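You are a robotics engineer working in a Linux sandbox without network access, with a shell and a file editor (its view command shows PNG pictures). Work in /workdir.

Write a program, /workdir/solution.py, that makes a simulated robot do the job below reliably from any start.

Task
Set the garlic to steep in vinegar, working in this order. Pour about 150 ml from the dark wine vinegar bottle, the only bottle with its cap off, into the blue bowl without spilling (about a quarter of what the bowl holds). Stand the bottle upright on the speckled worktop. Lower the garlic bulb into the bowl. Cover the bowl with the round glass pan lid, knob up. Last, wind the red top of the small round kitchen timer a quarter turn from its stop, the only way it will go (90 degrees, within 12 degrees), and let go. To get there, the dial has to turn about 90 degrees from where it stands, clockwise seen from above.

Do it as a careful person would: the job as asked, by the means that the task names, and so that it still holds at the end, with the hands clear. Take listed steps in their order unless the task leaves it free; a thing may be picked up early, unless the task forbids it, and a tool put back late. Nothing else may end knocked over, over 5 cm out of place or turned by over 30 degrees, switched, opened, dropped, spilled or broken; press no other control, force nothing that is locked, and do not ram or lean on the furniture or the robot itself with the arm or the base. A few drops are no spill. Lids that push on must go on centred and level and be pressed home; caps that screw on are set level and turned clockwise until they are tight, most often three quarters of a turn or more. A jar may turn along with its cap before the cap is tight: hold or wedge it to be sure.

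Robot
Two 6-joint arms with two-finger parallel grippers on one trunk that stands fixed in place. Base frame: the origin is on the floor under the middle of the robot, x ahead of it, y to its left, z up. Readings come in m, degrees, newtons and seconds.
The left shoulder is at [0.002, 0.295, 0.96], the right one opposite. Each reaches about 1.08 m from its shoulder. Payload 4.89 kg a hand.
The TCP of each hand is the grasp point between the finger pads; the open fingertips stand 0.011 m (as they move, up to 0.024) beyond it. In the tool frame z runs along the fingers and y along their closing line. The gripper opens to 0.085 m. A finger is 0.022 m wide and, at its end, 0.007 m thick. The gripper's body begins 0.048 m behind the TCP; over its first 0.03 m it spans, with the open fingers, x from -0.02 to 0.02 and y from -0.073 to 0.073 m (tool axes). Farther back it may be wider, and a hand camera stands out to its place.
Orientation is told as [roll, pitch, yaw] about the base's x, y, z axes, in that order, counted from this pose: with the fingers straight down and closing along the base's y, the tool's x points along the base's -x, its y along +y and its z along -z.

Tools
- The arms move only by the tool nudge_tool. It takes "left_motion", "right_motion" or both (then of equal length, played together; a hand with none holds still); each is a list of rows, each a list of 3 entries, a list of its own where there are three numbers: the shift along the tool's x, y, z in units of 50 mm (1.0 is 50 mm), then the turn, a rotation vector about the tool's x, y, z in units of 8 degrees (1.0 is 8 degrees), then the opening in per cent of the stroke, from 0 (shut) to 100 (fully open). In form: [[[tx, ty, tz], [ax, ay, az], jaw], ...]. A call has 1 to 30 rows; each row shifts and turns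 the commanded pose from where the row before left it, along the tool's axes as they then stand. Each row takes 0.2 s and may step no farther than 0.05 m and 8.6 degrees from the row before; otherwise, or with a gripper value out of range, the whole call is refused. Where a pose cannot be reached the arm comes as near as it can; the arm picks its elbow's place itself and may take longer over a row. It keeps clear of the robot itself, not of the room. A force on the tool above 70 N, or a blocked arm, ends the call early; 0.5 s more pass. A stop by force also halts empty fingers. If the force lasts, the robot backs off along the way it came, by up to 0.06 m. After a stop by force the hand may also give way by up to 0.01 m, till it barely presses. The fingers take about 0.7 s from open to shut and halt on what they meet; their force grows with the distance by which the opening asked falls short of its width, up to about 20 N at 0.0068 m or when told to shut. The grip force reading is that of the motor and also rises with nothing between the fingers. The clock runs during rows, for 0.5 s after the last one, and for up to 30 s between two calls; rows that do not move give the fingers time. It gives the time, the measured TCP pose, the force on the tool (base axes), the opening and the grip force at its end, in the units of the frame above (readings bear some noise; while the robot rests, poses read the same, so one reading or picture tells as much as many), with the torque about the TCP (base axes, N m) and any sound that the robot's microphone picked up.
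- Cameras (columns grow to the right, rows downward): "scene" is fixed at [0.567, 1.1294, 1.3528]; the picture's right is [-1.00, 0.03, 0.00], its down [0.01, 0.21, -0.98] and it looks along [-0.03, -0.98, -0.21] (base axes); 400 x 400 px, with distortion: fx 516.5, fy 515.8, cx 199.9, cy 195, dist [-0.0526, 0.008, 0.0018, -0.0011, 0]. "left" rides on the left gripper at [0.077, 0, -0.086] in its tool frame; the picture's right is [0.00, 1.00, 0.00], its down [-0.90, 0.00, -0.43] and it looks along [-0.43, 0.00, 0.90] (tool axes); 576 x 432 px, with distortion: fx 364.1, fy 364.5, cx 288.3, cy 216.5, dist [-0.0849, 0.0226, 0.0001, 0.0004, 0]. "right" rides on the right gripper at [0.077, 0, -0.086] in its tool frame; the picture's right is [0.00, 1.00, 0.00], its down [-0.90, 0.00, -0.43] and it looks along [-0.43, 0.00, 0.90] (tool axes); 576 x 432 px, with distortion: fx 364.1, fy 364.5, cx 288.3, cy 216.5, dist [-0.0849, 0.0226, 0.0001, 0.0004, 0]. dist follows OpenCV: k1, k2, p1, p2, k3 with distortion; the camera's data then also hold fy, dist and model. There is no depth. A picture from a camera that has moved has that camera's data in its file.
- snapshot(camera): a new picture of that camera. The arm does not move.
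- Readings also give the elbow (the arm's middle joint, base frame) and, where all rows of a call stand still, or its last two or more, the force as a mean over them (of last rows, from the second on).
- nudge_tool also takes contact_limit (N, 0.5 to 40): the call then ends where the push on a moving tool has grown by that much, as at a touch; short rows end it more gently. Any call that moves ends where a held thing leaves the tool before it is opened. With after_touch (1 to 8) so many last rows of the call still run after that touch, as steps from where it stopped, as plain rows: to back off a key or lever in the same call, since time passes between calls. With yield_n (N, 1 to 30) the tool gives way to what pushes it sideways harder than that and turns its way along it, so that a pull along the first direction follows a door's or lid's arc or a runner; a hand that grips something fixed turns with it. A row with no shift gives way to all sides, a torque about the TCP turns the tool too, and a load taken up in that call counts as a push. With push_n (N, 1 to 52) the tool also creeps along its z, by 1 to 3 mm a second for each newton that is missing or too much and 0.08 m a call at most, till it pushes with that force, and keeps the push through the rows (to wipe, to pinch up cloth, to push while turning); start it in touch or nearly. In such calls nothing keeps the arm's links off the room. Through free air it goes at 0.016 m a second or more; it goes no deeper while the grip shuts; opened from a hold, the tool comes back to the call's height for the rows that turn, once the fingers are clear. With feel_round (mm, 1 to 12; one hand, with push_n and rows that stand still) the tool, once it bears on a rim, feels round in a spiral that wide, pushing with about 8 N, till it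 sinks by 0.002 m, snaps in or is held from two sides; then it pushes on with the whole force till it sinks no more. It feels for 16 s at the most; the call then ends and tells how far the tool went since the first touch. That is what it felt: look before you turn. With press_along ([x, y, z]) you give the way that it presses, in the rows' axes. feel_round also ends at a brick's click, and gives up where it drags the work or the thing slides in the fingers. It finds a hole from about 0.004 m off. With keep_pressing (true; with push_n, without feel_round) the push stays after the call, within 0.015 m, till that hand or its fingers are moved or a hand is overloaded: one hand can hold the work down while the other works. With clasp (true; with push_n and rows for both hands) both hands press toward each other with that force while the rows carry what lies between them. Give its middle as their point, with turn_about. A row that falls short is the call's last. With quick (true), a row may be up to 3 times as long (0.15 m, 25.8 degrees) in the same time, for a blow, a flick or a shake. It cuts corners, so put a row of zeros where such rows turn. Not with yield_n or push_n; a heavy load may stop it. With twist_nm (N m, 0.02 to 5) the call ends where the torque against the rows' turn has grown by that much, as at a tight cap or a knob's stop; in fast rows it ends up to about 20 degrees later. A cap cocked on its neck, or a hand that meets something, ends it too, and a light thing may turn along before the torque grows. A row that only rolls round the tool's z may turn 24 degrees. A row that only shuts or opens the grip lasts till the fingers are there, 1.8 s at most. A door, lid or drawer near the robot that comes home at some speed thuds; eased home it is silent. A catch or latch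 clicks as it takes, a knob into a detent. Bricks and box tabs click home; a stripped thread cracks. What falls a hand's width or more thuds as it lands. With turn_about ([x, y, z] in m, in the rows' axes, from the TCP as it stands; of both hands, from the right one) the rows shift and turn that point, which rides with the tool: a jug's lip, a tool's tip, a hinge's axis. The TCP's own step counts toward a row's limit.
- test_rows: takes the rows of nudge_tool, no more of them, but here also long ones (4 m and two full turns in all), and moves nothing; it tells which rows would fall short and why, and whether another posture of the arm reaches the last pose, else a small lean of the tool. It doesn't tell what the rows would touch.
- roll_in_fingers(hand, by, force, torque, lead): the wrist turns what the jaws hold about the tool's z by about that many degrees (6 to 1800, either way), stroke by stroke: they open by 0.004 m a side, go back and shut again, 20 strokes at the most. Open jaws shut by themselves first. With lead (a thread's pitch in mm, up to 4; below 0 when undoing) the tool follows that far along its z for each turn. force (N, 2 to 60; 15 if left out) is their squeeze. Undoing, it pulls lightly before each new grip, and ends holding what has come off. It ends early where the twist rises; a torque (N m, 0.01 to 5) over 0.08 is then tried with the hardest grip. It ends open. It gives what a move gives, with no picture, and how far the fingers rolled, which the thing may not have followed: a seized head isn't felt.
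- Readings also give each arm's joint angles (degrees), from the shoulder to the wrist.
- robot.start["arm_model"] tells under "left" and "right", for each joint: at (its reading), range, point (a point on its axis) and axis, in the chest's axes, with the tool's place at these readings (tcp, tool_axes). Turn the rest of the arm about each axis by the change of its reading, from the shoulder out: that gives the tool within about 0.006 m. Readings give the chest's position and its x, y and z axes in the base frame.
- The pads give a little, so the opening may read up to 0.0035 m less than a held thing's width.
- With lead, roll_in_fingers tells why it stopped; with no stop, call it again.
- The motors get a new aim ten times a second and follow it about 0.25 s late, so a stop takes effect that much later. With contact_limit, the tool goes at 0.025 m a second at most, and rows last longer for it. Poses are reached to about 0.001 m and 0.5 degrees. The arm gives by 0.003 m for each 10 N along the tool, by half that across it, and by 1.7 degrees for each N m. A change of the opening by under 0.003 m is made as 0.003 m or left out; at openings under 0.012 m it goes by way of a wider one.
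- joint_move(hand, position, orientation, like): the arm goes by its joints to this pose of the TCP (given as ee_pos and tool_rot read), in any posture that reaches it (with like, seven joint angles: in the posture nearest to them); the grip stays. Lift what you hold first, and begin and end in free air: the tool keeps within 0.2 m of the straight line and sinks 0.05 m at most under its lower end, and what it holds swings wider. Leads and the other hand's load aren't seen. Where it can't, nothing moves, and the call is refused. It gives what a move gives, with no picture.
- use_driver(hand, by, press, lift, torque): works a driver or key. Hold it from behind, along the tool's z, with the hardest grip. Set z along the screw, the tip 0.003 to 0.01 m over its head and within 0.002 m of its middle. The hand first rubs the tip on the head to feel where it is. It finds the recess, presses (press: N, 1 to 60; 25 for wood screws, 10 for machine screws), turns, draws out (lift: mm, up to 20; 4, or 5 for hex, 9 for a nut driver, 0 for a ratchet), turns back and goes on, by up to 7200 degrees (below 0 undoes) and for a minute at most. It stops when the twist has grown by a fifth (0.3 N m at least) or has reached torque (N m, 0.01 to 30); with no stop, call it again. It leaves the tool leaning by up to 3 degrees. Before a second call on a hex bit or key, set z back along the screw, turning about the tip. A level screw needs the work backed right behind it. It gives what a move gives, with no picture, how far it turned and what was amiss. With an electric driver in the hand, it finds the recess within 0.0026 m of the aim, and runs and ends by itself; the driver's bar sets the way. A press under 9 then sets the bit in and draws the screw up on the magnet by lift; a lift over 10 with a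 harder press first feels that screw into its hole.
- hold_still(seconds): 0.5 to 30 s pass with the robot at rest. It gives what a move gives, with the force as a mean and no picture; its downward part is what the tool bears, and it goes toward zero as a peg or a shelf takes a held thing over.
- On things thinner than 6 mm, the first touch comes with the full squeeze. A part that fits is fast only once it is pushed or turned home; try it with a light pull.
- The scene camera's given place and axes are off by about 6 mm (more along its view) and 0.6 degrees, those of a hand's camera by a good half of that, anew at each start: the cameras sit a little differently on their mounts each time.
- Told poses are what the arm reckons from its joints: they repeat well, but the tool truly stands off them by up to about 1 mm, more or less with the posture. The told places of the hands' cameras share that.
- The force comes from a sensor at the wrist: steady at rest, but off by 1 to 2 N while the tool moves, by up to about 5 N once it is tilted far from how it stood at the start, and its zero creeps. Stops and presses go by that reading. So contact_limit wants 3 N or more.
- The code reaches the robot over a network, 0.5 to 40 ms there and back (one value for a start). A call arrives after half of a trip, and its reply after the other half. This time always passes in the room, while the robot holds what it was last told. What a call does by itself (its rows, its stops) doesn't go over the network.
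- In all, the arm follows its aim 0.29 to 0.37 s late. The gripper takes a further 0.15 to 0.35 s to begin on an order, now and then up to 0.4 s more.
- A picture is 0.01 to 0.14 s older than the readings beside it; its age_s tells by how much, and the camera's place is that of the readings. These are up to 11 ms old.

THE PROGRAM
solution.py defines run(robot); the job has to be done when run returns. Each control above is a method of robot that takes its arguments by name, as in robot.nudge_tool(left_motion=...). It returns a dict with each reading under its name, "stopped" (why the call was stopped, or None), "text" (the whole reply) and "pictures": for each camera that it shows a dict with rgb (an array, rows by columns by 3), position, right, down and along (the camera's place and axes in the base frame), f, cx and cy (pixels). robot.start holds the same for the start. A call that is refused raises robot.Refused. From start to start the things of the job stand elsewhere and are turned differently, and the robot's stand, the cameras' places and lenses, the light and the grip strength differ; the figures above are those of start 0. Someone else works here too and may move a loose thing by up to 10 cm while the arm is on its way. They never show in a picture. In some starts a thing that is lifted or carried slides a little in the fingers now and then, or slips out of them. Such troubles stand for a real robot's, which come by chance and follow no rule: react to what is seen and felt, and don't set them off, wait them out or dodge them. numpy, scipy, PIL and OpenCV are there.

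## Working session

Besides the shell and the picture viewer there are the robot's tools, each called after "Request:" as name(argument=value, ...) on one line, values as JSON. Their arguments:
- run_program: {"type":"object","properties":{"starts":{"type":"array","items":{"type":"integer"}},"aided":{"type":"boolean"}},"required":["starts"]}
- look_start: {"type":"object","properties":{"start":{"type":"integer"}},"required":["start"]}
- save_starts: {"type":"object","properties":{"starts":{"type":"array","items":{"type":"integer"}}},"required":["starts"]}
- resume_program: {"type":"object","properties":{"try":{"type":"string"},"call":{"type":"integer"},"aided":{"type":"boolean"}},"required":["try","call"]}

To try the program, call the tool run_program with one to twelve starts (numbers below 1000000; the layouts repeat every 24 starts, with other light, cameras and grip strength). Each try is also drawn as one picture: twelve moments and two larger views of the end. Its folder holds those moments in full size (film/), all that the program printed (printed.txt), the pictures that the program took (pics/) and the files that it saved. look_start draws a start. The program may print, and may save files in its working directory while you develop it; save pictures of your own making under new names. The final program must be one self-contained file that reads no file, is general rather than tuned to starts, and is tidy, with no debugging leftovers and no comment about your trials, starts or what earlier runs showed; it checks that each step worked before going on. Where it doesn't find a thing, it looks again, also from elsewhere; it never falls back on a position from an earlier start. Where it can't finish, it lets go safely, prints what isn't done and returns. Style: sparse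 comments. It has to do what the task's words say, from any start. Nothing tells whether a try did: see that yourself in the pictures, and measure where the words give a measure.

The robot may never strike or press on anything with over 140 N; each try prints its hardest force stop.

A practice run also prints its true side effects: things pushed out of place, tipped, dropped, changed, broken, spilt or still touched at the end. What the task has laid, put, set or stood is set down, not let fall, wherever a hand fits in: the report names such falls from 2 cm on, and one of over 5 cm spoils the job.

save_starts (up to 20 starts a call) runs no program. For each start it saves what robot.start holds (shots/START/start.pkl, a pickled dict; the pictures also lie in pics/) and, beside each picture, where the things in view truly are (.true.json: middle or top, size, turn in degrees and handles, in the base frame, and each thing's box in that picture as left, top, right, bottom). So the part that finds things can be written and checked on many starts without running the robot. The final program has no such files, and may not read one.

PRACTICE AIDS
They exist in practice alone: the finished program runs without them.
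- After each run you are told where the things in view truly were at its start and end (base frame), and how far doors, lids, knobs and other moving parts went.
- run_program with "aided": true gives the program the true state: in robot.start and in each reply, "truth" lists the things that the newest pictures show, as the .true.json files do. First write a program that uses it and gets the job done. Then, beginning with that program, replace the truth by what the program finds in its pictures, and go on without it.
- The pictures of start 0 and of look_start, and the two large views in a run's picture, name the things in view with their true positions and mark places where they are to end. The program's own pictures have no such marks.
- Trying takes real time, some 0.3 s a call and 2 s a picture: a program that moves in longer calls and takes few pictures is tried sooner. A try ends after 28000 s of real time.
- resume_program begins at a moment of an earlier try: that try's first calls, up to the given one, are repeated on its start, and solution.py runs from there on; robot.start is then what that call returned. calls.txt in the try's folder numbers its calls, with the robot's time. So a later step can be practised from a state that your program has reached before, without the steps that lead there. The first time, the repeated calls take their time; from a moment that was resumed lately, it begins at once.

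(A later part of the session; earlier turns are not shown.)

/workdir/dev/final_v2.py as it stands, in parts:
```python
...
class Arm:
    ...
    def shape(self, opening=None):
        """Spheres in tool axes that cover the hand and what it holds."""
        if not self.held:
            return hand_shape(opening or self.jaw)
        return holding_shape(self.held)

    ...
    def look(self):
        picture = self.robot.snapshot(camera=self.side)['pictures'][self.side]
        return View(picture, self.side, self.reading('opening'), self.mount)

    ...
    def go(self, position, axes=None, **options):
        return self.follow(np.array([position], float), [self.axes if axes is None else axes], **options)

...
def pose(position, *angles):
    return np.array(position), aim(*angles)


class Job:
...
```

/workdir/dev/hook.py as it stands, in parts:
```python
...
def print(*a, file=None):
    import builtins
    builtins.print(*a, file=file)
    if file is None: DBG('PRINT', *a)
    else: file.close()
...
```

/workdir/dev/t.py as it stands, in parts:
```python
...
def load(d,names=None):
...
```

View /workdir/dev/m.png

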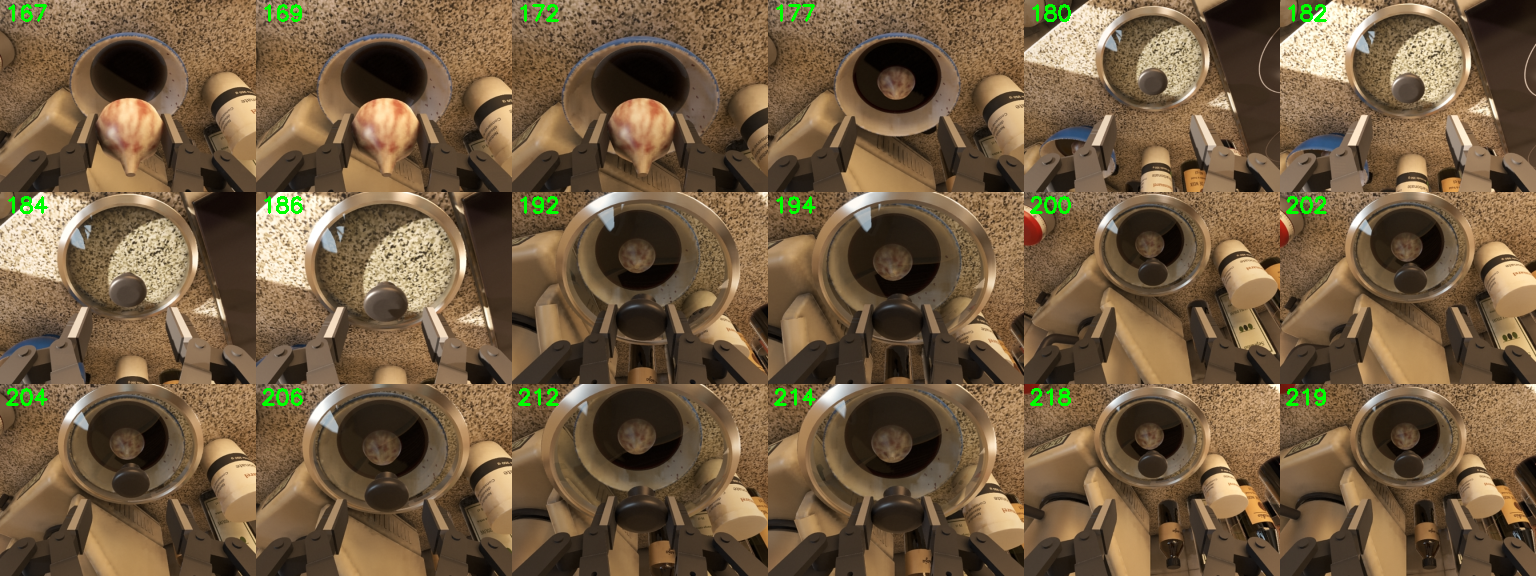

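Request:
run_program(starts=[2400,2403,2406,2409,2412,2415,2418,2421])

```text
start 2400: the program ran to its end; ended at 300 s after 187 calls; force stops 0; side effects: none; picture: runs/024_start2400/film.png
truly, at the start (base frame, m): wine vinegar bottle middle [0.784, 0.111, 1.071], turned -2.0 degrees; cereal bowl middle [0.56, -0.14, 0.979], turned -90.0 degrees; garlic bulb middle [0.69, 0.128, 0.973], turned -85.0 degrees; saucepan lid middle [0.5, 0.04, 0.974], turned -90.0 degrees; dial middle [0.422, -0.262, 0.993], turned to 0.0 degrees (shut 0.0, open 355.0); kitchen timer middle [0.422, -0.262, 0.962], turned -165.0 degrees; mixer lid middle [0.72, -0.37, 1.26], turned -90.0 degrees; mixer jug middle [0.667, -0.37, 1.129], turned -90.0 degrees; mixer dial middle [0.529, -0.43, 0.989], turned to 0.0 degrees (shut 0.0, open 90.0); jug mixer plug middle [0.47, -0.628, 1.1], turned 180.0 degrees; front large ring knob middle [0.39, 0.54, 0.872], turned to 0.0 degrees (shut 0.0, open 150.0); jug mixer middle [0.694, -0.37, 1.101], turned -90.0 degrees; bicarbonate lid middle [0.728, -0.05, 1.061], turned -162.0 degrees; front small ring knob middle [0.39, 0.425, 0.872], turned to 0.0 degrees (shut 0.0, open 150.0)
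truly, at the end (base frame, m): wine vinegar bottle middle [0.759, 0.074, 1.071], turned -15.0 degrees; cereal bowl middle [0.56, -0.14, 0.979], turned -90.0 degrees; corner worktop top [0.68, -0.24, 0.945], turned -90.0 degrees; garlic bulb middle [0.556, -0.141, 0.981], turned -112.0 degrees; saucepan lid middle [0.557, -0.141, 1.042], turned -142.0 degrees; dial middle [0.422, -0.262, 0.993], turned to 90.6 degrees (shut 0.0, open 355.0); jug mixer plug middle [0.47, -0.628, 1.1], turned 180.0 degrees; mixer lid middle [0.72, -0.37, 1.26], turned -90.0 degrees; mixer jug middle [0.667, -0.37, 1.129], turned -90.0 degrees; mixer dial middle [0.529, -0.43, 0.989], turned to 0.0 degrees (shut 0.0, open 90.0); kitchen timer middle [0.422, -0.262, 0.962], turned -165.0 degrees; jug mixer cord middle [0.523, -0.584, 0.972]; jug mixer middle [0.694, -0.37, 1.101], turned -90.0 degrees
truly, parts that move: dial turns from 0 (shut) to 355 (open) degrees: 0 at the start, 0 to 91.3 on the way, 90.6 at the end; mixer dial turns from 0 (shut) to 90 (open) degrees: 0 at the start, 0 to 0 on the way, 0 at the end; front large ring knob turns from 0 (shut) to 150 (open) degrees: 0 at the start, 0 to 0 on the way, 0 at the end; front small ring knob turns from 0 (shut) to 150 (open) degrees: 0 at the start, 0 to 0 on the way, 0 at the end; back small ring knob turns from 0 (shut) to 150 (open) degrees: 0 at the start, 0 to 0 on the way, 0 at the end; back large ring knob turns from 0 (shut) to 150 (open) degrees: 0 at the start, 0 to 0 on the way, 0 at the end; top corner unit drawer slides from 0 (shut) to 475 (open) mm: 0 at the start, 0 to 0 on the way, 0 at the end
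Done: about 148 ml poured, timer wound by 92 degrees

start 2403: the program ran to its end; ended at 290 s after 180 calls; force stops 0; side effects: none; picture: runs/024_start2403/film.png
truly, at the start (base frame, m): wine vinegar bottle middle [0.804, 0.11, 1.071], turned -159.0 degrees; cereal bowl middle [0.485, -0.145, 0.979], turned 4.0 degrees; corner worktop top [0.68, -0.24, 0.945], turned -90.0 degrees; garlic bulb middle [0.762, 0.025, 0.973], turned -90.0 degrees; saucepan lid middle [0.5, 0.04, 0.974], turned -90.0 degrees; dial middle [0.443, -0.424, 0.993], turned to 0.0 degrees (shut 0.0, open 355.0); mixer lid middle [0.72, -0.37, 1.26], turned -90.0 degrees; mixer jug middle [0.667, -0.37, 1.129], turned -90.0 degrees; mixer dial middle [0.529, -0.43, 0.989], turned to 0.0 degrees (shut 0.0, open 90.0); kitchen timer middle [0.443, -0.424, 0.962], turned -179.0 degrees; bicarbonate lid middle [0.728, -0.05, 1.061], turned -162.0 degrees; jug mixer middle [0.694, -0.37, 1.101], turned -90.0 degrees; jug mixer plug middle [0.47, -0.628, 1.1], turned 180.0 degrees; wine vinegar bottle cap middle [0.72, -0.18, 0.954], turned -90.0 degrees; front large ring knob middle [0.39, 0.54, 0.872], turned to 0.0 degrees (shut 0.0, open 150.0); bicarbonate tub middle [0.728, -0.05, 1.004], turned -162.0 degrees
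truly, at the end (base frame, m): wine vinegar bottle middle [0.639, -0.097, 1.071], turned 172.0 degrees; cereal bowl middle [0.485, -0.145, 0.979], turned 4.0 degrees; corner worktop top [0.68, -0.24, 0.945], turned -90.0 degrees; garlic bulb middle [0.496, -0.157, 0.979], turned -115.0 degrees; saucepan lid middle [0.484, -0.146, 1.042], turned -110.0 degrees; dial middle [0.443, -0.424, 0.993], turned to 90.1 degrees (shut 0.0, open 355.0); jug mixer plug middle [0.47, -0.628, 1.1], turned 180.0 degrees; mixer lid middle [0.72, -0.37, 1.26], turned -90.0 degrees; mixer jug middle [0.667, -0.37, 1.129], turned -90.0 degrees; mixer dial middle [0.529, -0.43, 0.989], turned to 0.0 degrees (shut 0.0, open 90.0); kitchen timer middle [0.443, -0.424, 0.962], turned -180.0 degrees; jug mixer cord middle [0.523, -0.584, 0.972]; jug mixer middle [0.694, -0.37, 1.101], turned -90.0 degrees
truly, parts that move: dial turns from 0 (shut) to 355 (open) degrees: 0 at the start, 0 to 90.8 on the way, 90.1 at the end; mixer dial turns from 0 (shut) to 90 (open) degrees: 0 at the start, 0 to 0 on the way, 0 at the end; front large ring knob turns from 0 (shut) to 150 (open) degrees: 0 at the start, 0 to 0 on the way, 0 at the end; back small ring knob turns from 0 (shut) to 150 (open) degrees: 0 at the start, 0 to 0 on the way, 0 at the end; front small ring knob turns from 0 (shut) to 150 (open) degrees: 0 at the start, 0 to 0 on the way, 0 at the end; back large ring knob turns from 0 (shut) to 150 (open) degrees: 0 at the start, 0 to 0 on the way, 0 at the end; top corner unit drawer slides from 0 (shut) to 475 (open) mm: 0 at the start, 0 to 0 on the way, 0 at the end; oven temperature dial turns from 0 (shut) to 260 (open) degrees: 0 at the start, 0 to 0 on the way, 0 at the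 end
Done: about 154 ml poured, timer wound by 92 degrees

start 2406: the program ran to its end; ended at 305 s after 195 calls; force stops 0; side effects: none; picture: runs/024_start2406/film.png
truly, at the start (base frame, m): wine vinegar bottle middle [0.804, 0.11, 1.071], turned -159.0 degrees; cereal bowl middle [0.571, -0.143, 0.979], turned 12.0 degrees; garlic bulb middle [0.762, 0.025, 0.973], turned -90.0 degrees; saucepan lid middle [0.467, 0.063, 0.974], turned -171.0 degrees; dial middle [0.49, -0.305, 0.993], turned to 0.0 degrees (shut 0.0, open 355.0); mixer lid middle [0.72, -0.37, 1.26], turned -90.0 degrees; mixer jug middle [0.668, -0.37, 1.129], turned -90.0 degrees; kitchen timer middle [0.49, -0.305, 0.962], turned -177.0 degrees; mixer dial middle [0.529, -0.43, 0.989], turned to 0.0 degrees (shut 0.0, open 90.0); jug mixer middle [0.694, -0.37, 1.101], turned -90.0 degrees; jug mixer plug middle [0.47, -0.628, 1.1], turned -180.0 degrees; front large ring knob middle [0.39, 0.54, 0.872], turned to 0.0 degrees (shut 0.0, open 150.0); front small ring knob middle [0.39, 0.425, 0.872], turned to 0.0 degrees (shut 0.0, open 150.0); wine vinegar bottle cap middle [0.72, -0.18, 0.954], turned -90.0 degrees; bicarbonate lid middle [0.728, -0.05, 1.061], turned -162.0 degrees; jug mixer cord middle [0.523, -0.584, 0.972]
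truly, at the end (base frame, m): wine vinegar bottle middle [0.616, 0.0, 1.071], turned -158.0 degrees; cereal bowl middle [0.571, -0.143, 0.979], turned 12.0 degrees; garlic bulb middle [0.567, -0.143, 0.981], turned -80.0 degrees; saucepan lid middle [0.569, -0.141, 1.042], turned 149.0 degrees; dial middle [0.49, -0.306, 0.993], turned to 87.1 degrees (shut 0.0, open 355.0); jug mixer plug middle [0.47, -0.628, 1.1], turned -180.0 degrees; mixer lid middle [0.72, -0.37, 1.26], turned -90.0 degrees; mixer jug middle [0.668, -0.37, 1.129], turned -90.0 degrees; mixer dial middle [0.529, -0.43, 0.989], turned to 0.0 degrees (shut 0.0, open 90.0); kitchen timer middle [0.49, -0.306, 0.962], turned 180.0 degrees; jug mixer cord middle [0.523, -0.584, 0.972]; jug mixer middle [0.694, -0.37, 1.101], turned -90.0 degrees; cider vinegar bottle cap middle [0.876, 0.115, 1.166], turned -99.0 degrees
truly, parts that move: dial turns from 0 (shut) to 355 (open) degrees: 0 at the start, 0 to 87.8 on the way, 87.1 at the end; mixer dial turns from 0 (shut) to 90 (open) degrees: 0 at the start, 0 to 0 on the way, 0 at the end; front large ring knob turns from 0 (shut) to 150 (open) degrees: 0 at the start, 0 to 0 on the way, 0 at the end; front small ring knob turns from 0 (shut) to 150 (open) degrees: 0 at the start, 0 to 0 on the way, 0 at the end; back small ring knob turns from 0 (shut) to 150 (open) degrees: 0 at the start, 0 to 0 on the way, 0 at the end; back large ring knob turns from 0 (shut) to 150 (open) degrees: 0 at the start, 0 to 0 on the way, 0 at the end
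Done: about 153 ml poured, timer wound by 92 degrees

start 2409: the program ran to its end; ended at 286 s after 182 calls; force stops 0; side effects: none; picture: runs/024_start2409/film.png
truly, at the start (base frame, m): wine vinegar bottle middle [0.779, 0.115, 1.071], turned 95.0 degrees; cereal bowl middle [0.56, -0.14, 0.979], turned -90.0 degrees; garlic bulb middle [0.762, 0.025, 0.973], turned -90.0 degrees; saucepan lid middle [0.492, 0.062, 0.974], turned 76.0 degrees; dial middle [0.479, -0.396, 0.993], turned to 0.0 degrees (shut 0.0, open 355.0); mixer lid middle [0.72, -0.37, 1.26], turned -90.0 degrees; mixer jug middle [0.668, -0.37, 1.129], turned -90.0 degrees; kitchen timer middle [0.479, -0.396, 0.962], turned 179.0 degrees; mixer dial middle [0.529, -0.43, 0.989], turned to 0.0 degrees (shut 0.0, open 90.0); front large ring knob middle [0.39, 0.54, 0.872], turned to 0.0 degrees (shut 0.0, open 150.0); front small ring knob middle [0.39, 0.425, 0.872], turned to 0.0 degrees (shut 0.0, open 150.0); jug mixer middle [0.694, -0.37, 1.101], turned -90.0 degrees
truly, at the end (base frame, m): wine vinegar bottle middle [0.638, -0.013, 1.071], turned 96.0 degrees; cereal bowl middle [0.56, -0.14, 0.979], turned -90.0 degrees; corner worktop top [0.68, -0.24, 0.945], turned -90.0 degrees; garlic bulb middle [0.558, -0.134, 0.981], turned -89.0 degrees; saucepan lid middle [0.561, -0.141, 1.042], turned 26.0 degrees; dial middle [0.479, -0.396, 0.993], turned to 90.1 degrees (shut 0.0, open 355.0); jug mixer plug middle [0.47, -0.628, 1.1], turned -180.0 degrees; mixer lid middle [0.72, -0.37, 1.26], turned -90.0 degrees; mixer jug middle [0.668, -0.37, 1.129], turned -90.0 degrees; mixer dial middle [0.529, -0.43, 0.989], turned to 0.0 degrees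 (shut 0.0, open 90.0); kitchen timer middle [0.479, -0.396, 0.962], turned 178.0 degrees; jug mixer cord middle [0.523, -0.584, 0.972]; jug mixer middle [0.694, -0.37, 1.101], turned -90.0 degrees; back small ring knob middle [0.39, 0.31, 0.872], turned to 0.0 degrees (shut 0.0, open 150.0); back large ring knob middle [0.39, 0.195, 0.872], turned to 0.0 degrees (shut 0.0, open 150.0); front small ring knob middle [0.39, 0.425, 0.872], turned to 0.0 degrees (shut 0.0, open 150.0)
truly, parts that move: dial turns from 0 (shut) to 355 (open) degrees: 0 at the start, 0 to 90.9 on the way, 90.1 at the end; mixer dial turns from 0 (shut) to 90 (open) degrees: 0 at the start, 0 to 0 on the way, 0 at the end; front large ring knob turns from 0 (shut) to 150 (open) degrees: 0 at the start, 0 to 0 on the way, 0 at the end; front small ring knob turns from 0 (shut) to 150 (open) degrees: 0 at the start, 0 to 0 on the way, 0 at the end; back small ring knob turns from 0 (shut) to 150 (open) degrees: 0 at the start, 0 to 0 on the way, 0 at the end; back large ring knob turns from 0 (shut) to 150 (open) degrees: 0 at the start, 0 to 0 on the way, 0 at the end; top corner unit drawer slides from 0 (shut) to 475 (open) mm: 0 at the start, 0 to 0 on the way, 0 at the end; oven temperature dial turns from 0 (shut) to 260 (open) degrees: 0 at the start, 0 to 0 on the way, 0 at the end
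Done: about 151 ml poured, timer wound by 92 degrees

start 2412: the program ran to its end; ended at 297 s after 189 calls; force stops 0; side effects: none; picture: runs/024_start2412/film.png
truly, at the start (base frame, m): wine vinegar bottle middle [0.669, 0.09, 1.071], turned -153.0 degrees; cereal bowl middle [0.56, -0.14, 0.979], turned -90.0 degrees; corner worktop top [0.68, -0.24, 0.945], turned -90.0 degrees; garlic bulb middle [0.762, 0.025, 0.973], turned -90.0 degrees; saucepan lid middle [0.5, 0.04, 0.974], turned -90.0 degrees; dial middle [0.423, -0.215, 0.993], turned to 0.0 degrees (shut 0.0, open 355.0); mixer lid middle [0.72, -0.37, 1.26], turned -90.0 degrees; mixer jug middle [0.667, -0.37, 1.129], turned -90.0 degrees; mixer dial middle [0.529, -0.43, 0.989], turned to 0.0 degrees (shut 0.0, open 90.0); kitchen timer middle [0.423, -0.215, 0.962], turned 117.0 degrees; jug mixer middle [0.694, -0.37, 1.101], turned -90.0 degrees; back large ring knob middle [0.39, 0.195, 0.872], turned to 0.0 degrees (shut 0.0, open 150.0); jug mixer plug middle [0.47, -0.628, 1.1], turned 180.0 degrees; bicarbonate lid middle [0.728, -0.05, 1.061], turned -162.0 degrees; walnut oil bottle cap middle [0.822, 0.01, 1.195], turned -134.0 degrees; soy sauce bottle cap middle [0.835, -0.185, 1.112], turned -161.0 degrees
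truly, at the end (base frame, m): wine vinegar bottle middle [0.642, -0.011, 1.071], turned -163.0 degrees; cereal bowl middle [0.56, -0.14, 0.979], turned -91.0 degrees; corner worktop top [0.68, -0.24, 0.945], turned -90.0 degrees; garlic bulb middle [0.557, -0.134, 0.981], turned -90.0 degrees; saucepan lid middle [0.558, -0.141, 1.042], turned -139.0 degrees; dial middle [0.423, -0.216, 0.993], turned to 88.4 degrees (shut 0.0, open 355.0); jug mixer plug middle [0.47, -0.628, 1.1], turned 180.0 degrees; mixer lid middle [0.72, -0.37, 1.26], turned -90.0 degrees; mixer jug middle [0.667, -0.37, 1.129], turned -90.0 degrees; mixer dial middle [0.529, -0.43, 0.989], turned to 0.0 degrees (shut 0.0, open 90.0); kitchen timer middle [0.423, -0.216, 0.962], turned 115.0 degrees; jug mixer cord middle [0.523, -0.584, 0.972]; jug mixer middle [0.694, -0.37, 1.101], turned -90.0 degrees; back large ring knob middle [0.39, 0.195, 0.872], turned to 0.0 degrees (shut 0.0, open 150.0)
truly, parts that move: dial turns from 0 (shut) to 355 (open) degrees: 0 at the start, 0 to 89.2 on the way, 88.4 at the end; mixer dial turns from 0 (shut) to 90 (open) degrees: 0 at the start, 0 to 0 on the way, 0 at the end; back large ring knob turns from 0 (shut) to 150 (open) degrees: 0 at the start, 0 to 0 on the way, 0 at the end; back small ring knob turns from 0 (shut) to 150 (open) degrees: 0 at the start, 0 to 0 on the way, 0 at the end; front small ring knob turns from 0 (shut) to 150 (open) degrees: 0 at the start, 0 to 0 on the way, 0 at the end; top corner unit drawer slides from 0 (shut) to 475 (open) mm: 0 at the start, 0 to 0 on the way, 0 at the end
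Done: about 145 ml poured, timer wound by 92 degrees

start 2415: the program ran to its end; ended at 289 s after 180 calls; force stops 0; side effects: none; picture: runs/024_start2415/film.png
truly, at the start (base frame, m): wine vinegar bottle middle [0.877, 0.118, 1.071], turned 180.0 degrees; cereal bowl middle [0.66, -0.14, 0.979], turned -90.0 degrees; corner worktop top [0.78, -0.24, 0.945], turned -90.0 degrees; garlic bulb middle [0.792, 0.114, 0.973], turned 74.0 degrees; saucepan lid middle [0.578, 0.058, 0.974], turned 85.0 degrees; dial middle [0.514, -0.24, 0.993], turned to 0.0 degrees (shut 0.0, open 355.0); back large ring knob middle [0.49, 0.195, 0.872], turned to 0.0 degrees (shut 0.0, open 150.0); back small ring knob middle [0.49, 0.31, 0.872], turned to 0.0 degrees (shut 0.0, open 150.0); kitchen timer middle [0.514, -0.24, 0.962], turned -11.0 degrees; front small ring knob middle [0.49, 0.425, 0.872], turned to 0.0 degrees (shut 0.0, open 150.0)
truly, at the end (base frame, m): wine vinegar bottle middle [0.855, 0.046, 1.071], turned 170.0 degrees; cereal bowl middle [0.66, -0.14, 0.979], turned -90.0 degrees; corner worktop top [0.78, -0.24, 0.945], turned -90.0 degrees; garlic bulb middle [0.658, -0.141, 0.981], turned 43.0 degrees; saucepan lid middle [0.659, -0.14, 1.042], turned 125.0 degrees; dial middle [0.514, -0.24, 0.993], turned to 89.6 degrees (shut 0.0, open 355.0); jug mixer plug middle [0.57, -0.628, 1.1], turned 180.0 degrees; mixer dial middle [0.629, -0.43, 0.989], turned to 0.0 degrees (shut 0.0, open 90.0); kitchen timer middle [0.514, -0.24, 0.962], turned -12.0 degrees; mixer lid middle [0.82, -0.37, 1.26], turned -90.0 degrees; back small ring knob middle [0.49, 0.31, 0.872], turned to 0.0 degrees (shut 0.0, open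 150.0); mixer jug middle [0.767, -0.37, 1.129], turned -90.0 degrees; back large ring knob middle [0.49, 0.195, 0.872], turned to 0.0 degrees (shut 0.0, open 150.0); jug mixer cord middle [0.623, -0.584, 0.972]
truly, parts that move: dial turns from 0 (shut) to 355 (open) degrees: 0 at the start, 0 to 90.3 on the way, 89.6 at the end; back large ring knob turns from 0 (shut) to 150 (open) degrees: 0 at the start, 0 to 0 on the way, 0 at the end; back small ring knob turns from 0 (shut) to 150 (open) degrees: 0 at the start, 0 to 0 on the way, 0 at the end; front small ring knob turns from 0 (shut) to 150 (open) degrees: 0 at the start, 0 to 0 on the way, 0 at the end; mixer dial turns from 0 (shut) to 90 (open) degrees: 0 at the start, 0 to 0 on the way, 0 at the end; top corner unit drawer slides from 0 (shut) to 475 (open) mm: 0 at the start, 0 to 0 on the way, 0 at the end; oven temperature dial turns from 0 (shut) to 260 (open) degrees: 0 at the start, 0 to 0 on the way, 0 at the end
wind_timer: the left arm was held up: stopped in row 12 (left hand): the arm was blocked; the commanded pose is now the measured one
wind_timer: the left arm was held up: stopped in row 4 (left hand): the arm was blocked; the commanded pose is now the measured one
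Done: about 150 ml poured, timer wound by 92 degrees

start 2418: the program ran to its end; ended at 285 s after 178 calls; force stops 0; side effects: none; picture: runs/024_start2418/film.png
truly, at the start (base frame, m): wine vinegar bottle middle [0.762, 0.116, 1.071], turned -81.0 degrees; cereal bowl middle [0.471, -0.146, 0.979], turned 0.0 degrees; corner worktop top [0.68, -0.24, 0.945], turned -90.0 degrees; garlic bulb middle [0.63, -0.118, 0.973], turned -162.0 degrees; saucepan lid middle [0.503, 0.068, 0.974], turned -172.0 degrees; dial middle [0.463, -0.426, 0.993], turned to 0.0 degrees (shut 0.0, open 355.0); mixer lid middle [0.72, -0.37, 1.26], turned -90.0 degrees; mixer jug middle [0.667, -0.37, 1.129], turned -90.0 degrees; mixer dial middle [0.529, -0.43, 0.989], turned to 0.0 degrees (shut 0.0, open 90.0); kitchen timer middle [0.463, -0.426, 0.962], turned 147.0 degrees; jug mixer middle [0.694, -0.37, 1.101], turned -90.0 degrees; jug mixer plug middle [0.47, -0.628, 1.1], turned 180.0 degrees; bicarbonate lid middle [0.728, -0.05, 1.061], turned -162.0 degrees
truly, at the end (base frame, m): wine vinegar bottle middle [0.748, 0.095, 1.071], turned -81.0 degrees; cereal bowl middle [0.471, -0.146, 0.979], turned 0.0 degrees; corner worktop top [0.68, -0.24, 0.945], turned -90.0 degrees; garlic bulb middle [0.469, -0.146, 0.981], turned -173.0 degrees; saucepan lid middle [0.47, -0.148, 1.042], turned 158.0 degrees; dial middle [0.463, -0.426, 0.993], turned to 90.8 degrees (shut 0.0, open 355.0); jug mixer plug middle [0.47, -0.628, 1.1], turned 180.0 degrees; mixer lid middle [0.72, -0.37, 1.26], turned -90.0 degrees; mixer jug middle [0.667, -0.37, 1.129], turned -90.0 degrees; mixer dial middle [0.529, -0.43, 0.989], turned to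 0.0 degrees (shut 0.0, open 90.0); kitchen timer middle [0.463, -0.426, 0.962], turned 147.0 degrees; jug mixer cord middle [0.523, -0.584, 0.972]; jug mixer middle [0.694, -0.37, 1.101], turned -90.0 degrees
truly, parts that move: dial turns from 0 (shut) to 355 (open) degrees: 0 at the start, 0 to 91.5 on the way, 90.8 at the end; mixer dial turns from 0 (shut) to 90 (open) degrees: 0 at the start, 0 to 0 on the way, 0 at the end; back small ring knob turns from 0 (shut) to 150 (open) degrees: 0 at the start, 0 to 0 on the way, 0 at the end; back large ring knob turns from 0 (shut) to 150 (open) degrees: 0 at the start, 0 to 0 on the way, 0 at the end; front small ring knob turns from 0 (shut) to 150 (open) degrees: 0 at the start, 0 to 0 on the way, 0 at the end; top corner unit drawer slides from 0 (shut) to 475 (open) mm: 0 at the start, 0 to 0 on the way, 0 at the end; oven temperature dial turns from 0 (shut) to 260 (open) degrees: 0 at the start, 0 to 0 on the way, 0 at the end; second corner unit drawer slides from 0 (shut) to 475 (open) mm: 0 at the start, 0 to 0 on the way, 0 at the end
Done: about 151 ml poured, timer wound by 92 degrees

start 2421: the program ran to its end; ended at 303 s after 193 calls; force stops 0; side effects: none; picture: runs/024_start2421/film.png
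truly, at the start (base frame, m): wine vinegar bottle middle [0.854, 0.11, 1.071], turned -159.0 degrees; cereal bowl middle [0.561, -0.134, 0.979], turned 94.0 degrees; corner worktop top [0.73, -0.24, 0.945], turned -90.0 degrees; garlic bulb middle [0.812, 0.025, 0.973], turned -90.0 degrees; saucepan lid middle [0.567, 0.071, 0.974], turned 167.0 degrees; dial middle [0.513, -0.362, 0.993], turned to 0.0 degrees (shut 0.0, open 355.0); back large ring knob middle [0.44, 0.195, 0.872], turned to 0.0 degrees (shut 0.0, open 150.0); back small ring knob middle [0.44, 0.31, 0.872], turned to 0.0 degrees (shut 0.0, open 150.0); bicarbonate lid middle [0.778, -0.05, 1.061], turned -162.0 degrees; walnut oil bottle cap middle [0.872, 0.01, 1.195], turned -134.0 degrees; bicarbonate tub middle [0.778, -0.05, 1.004], turned -162.0 degrees; kitchen timer middle [0.513, -0.362, 0.962], turned -65.0 degrees
truly, at the end (base frame, m): wine vinegar bottle middle [0.7, -0.179, 1.071], turned 156.0 degrees; cereal bowl middle [0.561, -0.134, 0.979], turned 94.0 degrees; garlic bulb middle [0.557, -0.126, 0.981], turned -87.0 degrees; saucepan lid middle [0.561, -0.134, 1.042], turned 157.0 degrees; dial middle [0.513, -0.361, 0.993], turned to 90.8 degrees (shut 0.0, open 355.0); jug mixer plug middle [0.52, -0.628, 1.1], turned 180.0 degrees; kitchen timer middle [0.513, -0.361, 0.962], turned -65.0 degrees; mixer dial middle [0.579, -0.43, 0.989], turned to 0.0 degrees (shut 0.0, open 90.0); mixer lid middle [0.77, -0.37, 1.26], turned -90.0 degrees; mixer jug middle [0.717, -0.37, 1.129], turned -90.0 degrees; jug mixer cord middle [0.573, -0.584, 0.972]; back small ring knob middle [0.44, 0.31, 0.872], turned to 0.0 degrees (shut 0.0, open 150.0); back large ring knob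 middle [0.44, 0.195, 0.872], turned to 0.0 degrees (shut 0.0, open 150.0)
truly, parts that move: dial turns from 0 (shut) to 355 (open) degrees: 0 at the start, 0 to 91.5 on the way, 90.8 at the end; back large ring knob turns from 0 (shut) to 150 (open) degrees: 0 at the start, 0 to 0 on the way, 0 at the end; back small ring knob turns from 0 (shut) to 150 (open) degrees: 0 at the start, 0 to 0 on the way, 0 at the end; front small ring knob turns from 0 (shut) to 150 (open) degrees: 0 at the start, 0 to 0 on the way, 0 at the end; mixer dial turns from 0 (shut) to 90 (open) degrees: 0 at the start, 0 to 0 on the way, 0 at the end; top corner unit drawer slides from 0 (shut) to 475 (open) mm: 0 at the start, 0 to 0 on the way, 0 at the end; oven temperature dial turns from 0 (shut) to 260 (open) degrees: 0 at the start, 0 to 0 on the way, 0 at the end; second corner unit drawer slides from 0 (shut) to 475 (open) mm: 0 at the start, 0 to 0 on the way, 0 at the end
pour: the bottle is slipping
Done: about 147 ml poured, timer wound by 92 degrees
```

```bash
cd /workdir; tail -n 24 runs/024_start2415/calls.txt | tr '\n' ';'; echo; ls runs/024_start2415/film; cat > solution.py <<'E'
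import numpy as np
def run(robot):
    s = robot.start
    for k in ('time', 'left_ee_pos', 'left_tool_rot', 'left_joint angles', 'left_elbow', 'left_contact_force', 'left_moment', 'right_ee_pos', 'right_elbow', 'stopped'):
        print(k, s.get(k))
    print(s.get('text', '')[:700])
    print(s['arm_model']['left']['range'] if 'arm_model' in s else None)
    for c in ('scene', 'left', 'right'): robot.snapshot(camera=c)
E
```

```text
157 247.5 s nudge_tool;158 247.6 s snapshot;159 250.5 s nudge_tool;160 252.2 s nudge_tool;161 255.3 s nudge_tool;162 255.3 s snapshot;163 255.7 s snapshot;164 258.8 s nudge_tool;165 260.3 s nudge_tool;166 262.7 s nudge_tool;167 265.9 s nudge_tool;168 265.9 s snapshot;169 268.5 s nudge_tool;170 268.5 s snapshot;171 271.0 s nudge_tool;172 271.1 s snapshot;173 273.6 s nudge_tool;174 275.8 s nudge_tool;175 275.8 s snapshot;176 282.1 s nudge_tool;177 282.1 s snapshot;178 283.9 s nudge_tool;179 286.4 s nudge_tool;180 289.4 s nudge_tool;
00_0s.png
01_20s.png
02_32s.png
03_77s.png
04_99s.png
05_112s.png
06_133s.png
07_154s.png
08_187s.png
09_222s.png
10_251s.png
11_289s.png
```

Request:
resume_program(try="024_start2415", call=164)

```text
start 2415: the program ran to its end; ended at 259 s after 3 calls; force stops 0; side effects: none; picture: runs/025_start2415/film.png
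truly, at the start (base frame, m): wine vinegar bottle middle [0.877, 0.118, 1.071], turned 180.0 degrees; cereal bowl middle [0.66, -0.14, 0.979], turned -90.0 degrees; corner worktop top [0.78, -0.24, 0.945], turned -90.0 degrees; garlic bulb middle [0.792, 0.114, 0.973], turned 74.0 degrees; saucepan lid middle [0.578, 0.058, 0.974], turned 85.0 degrees; dial middle [0.514, -0.24, 0.993], turned to 0.0 degrees (shut 0.0, open 355.0); back large ring knob middle [0.49, 0.195, 0.872], turned to 0.0 degrees (shut 0.0, open 150.0); back small ring knob middle [0.49, 0.31, 0.872], turned to 0.0 degrees (shut 0.0, open 150.0); kitchen timer middle [0.514, -0.24, 0.962], turned -11.0 degrees; front small ring knob middle [0.49, 0.425, 0.872], turned to 0.0 degrees (shut 0.0, open 150.0)
truly, at the end (base frame, m): wine vinegar bottle middle [0.855, 0.046, 1.071], turned 170.0 degrees; cereal bowl middle [0.66, -0.14, 0.979], turned -90.0 degrees; garlic bulb middle [0.658, -0.141, 0.981], turned 43.0 degrees; saucepan lid middle [0.659, -0.14, 1.042], turned 125.0 degrees; dial middle [0.514, -0.24, 0.993], turned to 0.0 degrees (shut 0.0, open 355.0); jug mixer plug middle [0.57, -0.628, 1.1], turned 180.0 degrees; walnut oil bottle cap middle [0.922, 0.01, 1.195], turned -134.0 degrees; bicarbonate lid middle [0.828, -0.05, 1.061], turned -162.0 degrees; mixer dial middle [0.629, -0.43, 0.989], turned to 0.0 degrees (shut 0.0, open 90.0); cider vinegar bottle cap middle [0.976, 0.115, 1.166], turned -99.0 degrees; kitchen timer middle [0.514, -0.24, 0.962], turned -11.0 degrees; mixer lid middle [0.82, -0.37, 1.26], turned -90.0 degrees; bicarbonate tub middle [0.828, -0.05, 1.004], turned -162.0 degrees; olive oil bottle cap middle [0.946, -0.095, 1.218], turned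 -98.0 degrees; mixer jug middle [0.767, -0.37, 1.129], turned -90.0 degrees; walnut oil bottle middle [0.922, 0.01, 1.075], turned -134.0 degrees
truly, parts that move: dial turns from 0 (shut) to 355 (open) degrees: 0 at the start, 0 to 0 on the way, 0 at the end; back large ring knob turns from 0 (shut) to 150 (open) degrees: 0 at the start, 0 to 0 on the way, 0 at the end; back small ring knob turns from 0 (shut) to 150 (open) degrees: 0 at the start, 0 to 0 on the way, 0 at the end; front small ring knob turns from 0 (shut) to 150 (open) degrees: 0 at the start, 0 to 0 on the way, 0 at the end; mixer dial turns from 0 (shut) to 90 (open) degrees: 0 at the start, 0 to 0 on the way, 0 at the end; top corner unit drawer slides from 0 (shut) to 475 (open) mm: 0 at the start, 0 to 0 on the way, 0 at the end; oven temperature dial turns from 0 (shut) to 260 (open) degrees: 0 at the start, 0 to 0 on the way, 0 at the end
time 258.8
left_ee_pos [0.6166, 0.1452, 1.2909]
left_tool_rot [2.7, -3.5, 8.2]
left_joint angles [15.3, 20.3, 0.0, 44.0, 66.5, 93.8, 23.6]
left_elbow [0.2001, 0.374, 1.359]
left_contact_force [0.8, -0.5, 0.6]
left_moment [0.06, 0.12, -0.01]
right_ee_pos [0.4, -0.3986, 1.2912]
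right_elbow [-0.069, -0.3671, 1.3617]
stopped stopped in row 12 (left hand): the arm was blocked; the commanded pose is now the measured one
time: 258.8
left_ee_pos: [0.6166, 0.1452, 1.2909]
left_tool_rot: [2.7, -3.5, 8.2]
left_contact_force: [0.8, -0.5, 0.6]
left_moment: [0.06, 0.12, -0.01]
left_opening: 0.0624
left_finger_force: 0.0
left_joint angles: [15.3, 20.3, 0.0, 44.0, 66.5, 93.8, 23.6]
left_elbow: [0.2001, 0.374, 1.359]
right_ee_pos: [0.4, -0.3986, 1.2912]
right_tool_rot: [-0.3, 0.0, 0.0]
right_contact_force: [-0.3, -0.8, -0.3]
right_moment: [0.13, -0.07, -0.02]
right_opening: 0.0852
right_finger_force: 0.0
right_joint angles: [-19.3, -19.1, 0.0, 83.2, 64.2, 90.3, -19.3]
right_elbow: [-0.069, -0.3671, 1.3617]
left joints allow a turn about the tool's z of: [190.0, -150.0]
the left wrist leant on something, up to 34 N
che
[[-170.0, 170.0], [-95.0, 112.0], [0.0, 0.0], [2.0, 164.0], [-66.0, 273.0], [-170.0, 170.0], [-175.0, 175.0]]
```

```bash
cd /workdir && cp dev/final_v2.py solution.py && ls runs/025_start2415/pics runs/025_start2415/film && python3 - <<'E'
import cv2,glob,numpy as np
a=cv2.imread(sorted(glob.glob('runs/025_start2415/pics/*scene.png'))[-1]); 
b=cv2.imread('runs/024_start2415/film/10_251s.png')
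a=cv2.resize(a,(700,700*a.shape[0]//a.shape[1])); b=cv2.resize(b,(a.shape[0]*b.shape[1]//b.shape[0],a.shape[0]))
cv2.imwrite('dev/m.png',np.hstack([a,b]))
E
cat $(ls runs/025_start2415/pics/*scene.json | tail -1); echo; python3 - <<'E'
import glob,pickle
for d in sorted(glob.glob('/workdir/runs/*/log.pk')):
    try: start,log=pickle.load(open(d,'rb'))
    except Exception: continue
    for i,(n,k,o) in enumerate(log,1):
        for l in o.get('text','').split('\n'):
            if 'leant' in l: print(d.split('/')[-2],i,l[:80],o.get('left_ee_pos') if 'left' in l else o.get('right_ee_pos'),o.get('left_tool_rot') if 'left' in l else '', bool(o.get('stopped')))
E
```

```text
runs/025_start2415/film:
00_0s.png
01_20s.png
02_32s.png
03_77s.png
04_91s.png
05_112s.png
06_125s.png
07_154s.png
08_176s.png
09_209s.png
10_236s.png
11_259s.png

runs/025_start2415/pics:
192_scene.json
192_scene.png
193_left.json
193_left.png
194_right.json
194_right.png
{"position": [0.4964, 0.706, 1.5336], "right": [-0.9857, -0.1686, 0.0], "down": [-0.0848, 0.4955, -0.8645], "along": [0.1458, -0.8521, -0.5027], "f": 368.0, "cx": 199.9, "cy": 195.0, "fy": 367.5, "dist": [-0.0526, 0.008, 0.0018, -0.0011, 0], "model": "radial", "age_s": 0.041}
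010_start2 187 the right forearm leant on something, up to 25 N [0.4587, -0.4728, 1.1083]  True
010_start2 188 the right forearm leant on something, up to 57 N [0.4617, -0.4632, 1.1005]  True
010_start2 189 the right forearm leant on something, up to 71 N [0.4644, -0.4631, 1.0898]  True
010_start2 190 the right forearm leant on something, up to 80 N [0.4639, -0.4614, 1.0857]  True
010_start2 191 the right forearm leant on something, up to 23 N [0.4645, -0.4688, 1.084]  True
010_start2 192 the right forearm leant on something, up to 77 N [0.4643, -0.4609, 1.0821]  True
```

View /workdir/dev/m.png

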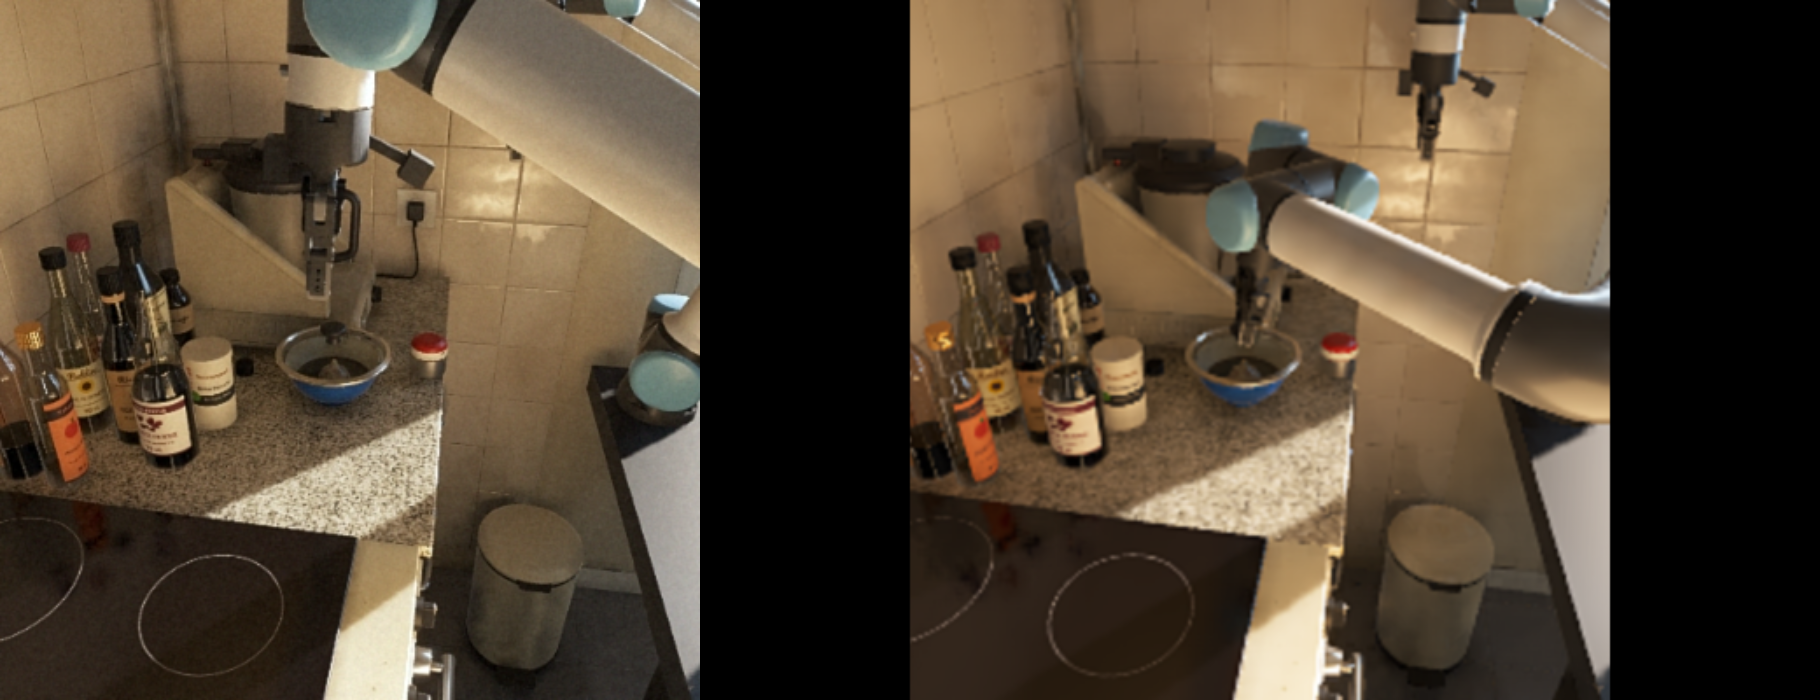

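```bash
cd /workdir; python3 - <<'E'
import json,glob,pickle,numpy as np
names={}
rows=[]
for s in range(40):
    for f in glob.glob(f'shots/{s}/pics/*scene*.true.json'):
        d=json.load(open(f)); d=d if isinstance(d,list) else d.get('things',d)
        for t in d:
            c=t.get('centre') or t.get('top')
            if c and c[2]>1.35: names.setdefault(t['name'],(s,c,t.get('size')))
    p=pickle.load(open(f'shots/{s}/start.pkl','rb'))['pictures']['scene']
    P=np.array([.62,.25,1.65])-p['position']; z=P@p['along']
    rows.append((s,round(p['cx']+p['f']*(P@p['right'])/z),round(p['cy']+p['f']*(P@p['down'])/z)))
print(names); print(sorted(rows,key=lambda r:-r[2])[:8])
E
```

```text
{}
[(32, 142, 40), (34, 195, 18), (16, 184, 0), (27, 139, -13), (4, 153, -38), (21, 171, -38), (20, 156, -39), (3, 185, -56)]
```

```bash
cd /workdir && sed '/^def run(robot)/,$d' dev/final_v2.py > solution.py && cat >> solution.py <<'E'
def run(robot):
    job = Job(robot); r, l = job.right, job.left
    r.go(*pose((.36, -.3, 1.3), 40, 60, 180))
    r.go(*pose((.38, -.2, 1.32), 55, 10, 180)); r.look()
    print(r.joints)
    r.go(*pose((.30, -.12, 1.36), 45, 10, 180)); r.look()
    l.go(*pose((.55, .1, 1.2), 0, 90, 180))
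    l.go(*pose((.42, .3, 1.15), 0, 90, 180))
    r.look()
    r.go(*pose((.48, -.12, 1.25), 60, 0, 180)); r.look()
    r.go(*pose((.40, -.2, 1.40), 55, 15, 180)); r.look()
    print(r.readings['text'][-400:])
E
```

```text
(no output)
```

Request:
resume_program(try="024_start2415", call=164)

```text
start 2415: the program crashed; ended at 266 s after 4 calls; force stops 0; side effects: none; picture: runs/026_start2415/film.png
truly, at the start (base frame, m): wine vinegar bottle middle [0.877, 0.118, 1.071], turned 180.0 degrees; cereal bowl middle [0.66, -0.14, 0.979], turned -90.0 degrees; corner worktop top [0.78, -0.24, 0.945], turned -90.0 degrees; garlic bulb middle [0.792, 0.114, 0.973], turned 74.0 degrees; saucepan lid middle [0.578, 0.058, 0.974], turned 85.0 degrees; dial middle [0.514, -0.24, 0.993], turned to 0.0 degrees (shut 0.0, open 355.0); back large ring knob middle [0.49, 0.195, 0.872], turned to 0.0 degrees (shut 0.0, open 150.0); back small ring knob middle [0.49, 0.31, 0.872], turned to 0.0 degrees (shut 0.0, open 150.0); kitchen timer middle [0.514, -0.24, 0.962], turned -11.0 degrees; front small ring knob middle [0.49, 0.425, 0.872], turned to 0.0 degrees (shut 0.0, open 150.0)
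truly, at the end (base frame, m): wine vinegar bottle middle [0.855, 0.046, 1.071], turned 170.0 degrees; cereal bowl middle [0.66, -0.14, 0.979], turned -90.0 degrees; corner worktop top [0.78, -0.24, 0.945], turned -90.0 degrees; garlic bulb middle [0.658, -0.141, 0.981], turned 43.0 degrees; saucepan lid middle [0.659, -0.14, 1.042], turned 125.0 degrees; dial middle [0.514, -0.24, 0.993], turned to 0.0 degrees (shut 0.0, open 355.0); walnut oil bottle cap middle [0.922, 0.01, 1.195], turned -134.0 degrees; bicarbonate lid middle [0.828, -0.05, 1.061], turned -162.0 degrees; cider vinegar bottle cap middle [0.976, 0.115, 1.166], turned -99.0 degrees; kitchen timer middle [0.514, -0.24, 0.962], turned -11.0 degrees; bicarbonate tub middle [0.828, -0.05, 1.004], turned -162.0 degrees; olive oil bottle cap middle [0.946, -0.095, 1.218], turned -98.0 degrees; walnut oil bottle middle [0.922, 0.01, 1.075], turned -134.0 degrees; sunflower oil bottle cap middle [1.004, 0.0, 1.215], turned -138.0 degrees; balsamic vinegar bottle cap middle [1.044, 0.108, 1.199], turned 112.0 degrees; back large ring knob middle [0.49, 0.195, 0.872], turned to 0.0 degrees (shut 0.0, open 150.0)
truly, parts that move: dial turns from 0 (shut) to 355 (open) degrees: 0 at the start, 0 to 0 on the way, 0 at the end; back large ring knob turns from 0 (shut) to 150 (open) degrees: 0 at the start, 0 to 0 on the way, 0 at the end; back small ring knob turns from 0 (shut) to 150 (open) degrees: 0 at the start, 0 to 0 on the way, 0 at the end; front small ring knob turns from 0 (shut) to 150 (open) degrees: 0 at the start, 0 to 0 on the way, 0 at the end; mixer dial turns from 0 (shut) to 90 (open) degrees: 0 at the start, 0 to 0 on the way, 0 at the end
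[ -39.3  -49.3  114.7   42.    10.5 -114. ]
Traceback (most recent call last):
  File "solution.py", line 1400, in run
    r.go(*pose((.30, -.12, 1.36), 45, 10, 180)); r.look()
    ~~~~^^^^^^^^^^^^^^^^^^^^^^^^^^^^^^^^^^^^^^^
  File "solution.py", line 689, in go
    return self.follow(np.array([position], float), [self.axes if axes is None else axes], **options)
           ~~~~~~~~~~~^^^^^^^^^^^^^^^^^^^^^^^^^^^^^^^^^^^^^^^^^^^^^^^^^^^^^^^^^^^^^^^^^^^^^^^^^^^^^^^
  File "solution.py", line 685, in follow
    raise Setback(f'the {self.side} arm was held up: {stopped or "out of reach"}')
<run_path>.Setback: the right arm was held up: out of reach
```

```bash
cd /workdir && cp dev/final_v2.py solution.py && ls -d runs/026*; python3 - <<'E'
import cv2,glob,numpy as np,json
fs=sorted(glob.glob('runs/026_start2415/pics/*right.png'),key=lambda f:int(f.split('/')[-1].split('_')[0]))[-5:]
print(fs)
ims=[cv2.imread(f) for f in fs]; ims=[ims[i] for i in (0,2,3,4)] if len(ims)==5 else (ims*4)[:4]
cv2.imwrite('dev/m.png',np.vstack([np.hstack(ims[:2]),np.hstack(ims[2:])]))
E
```

```text
runs/026_start2415
['runs/026_start2415/pics/195_right.png']
```

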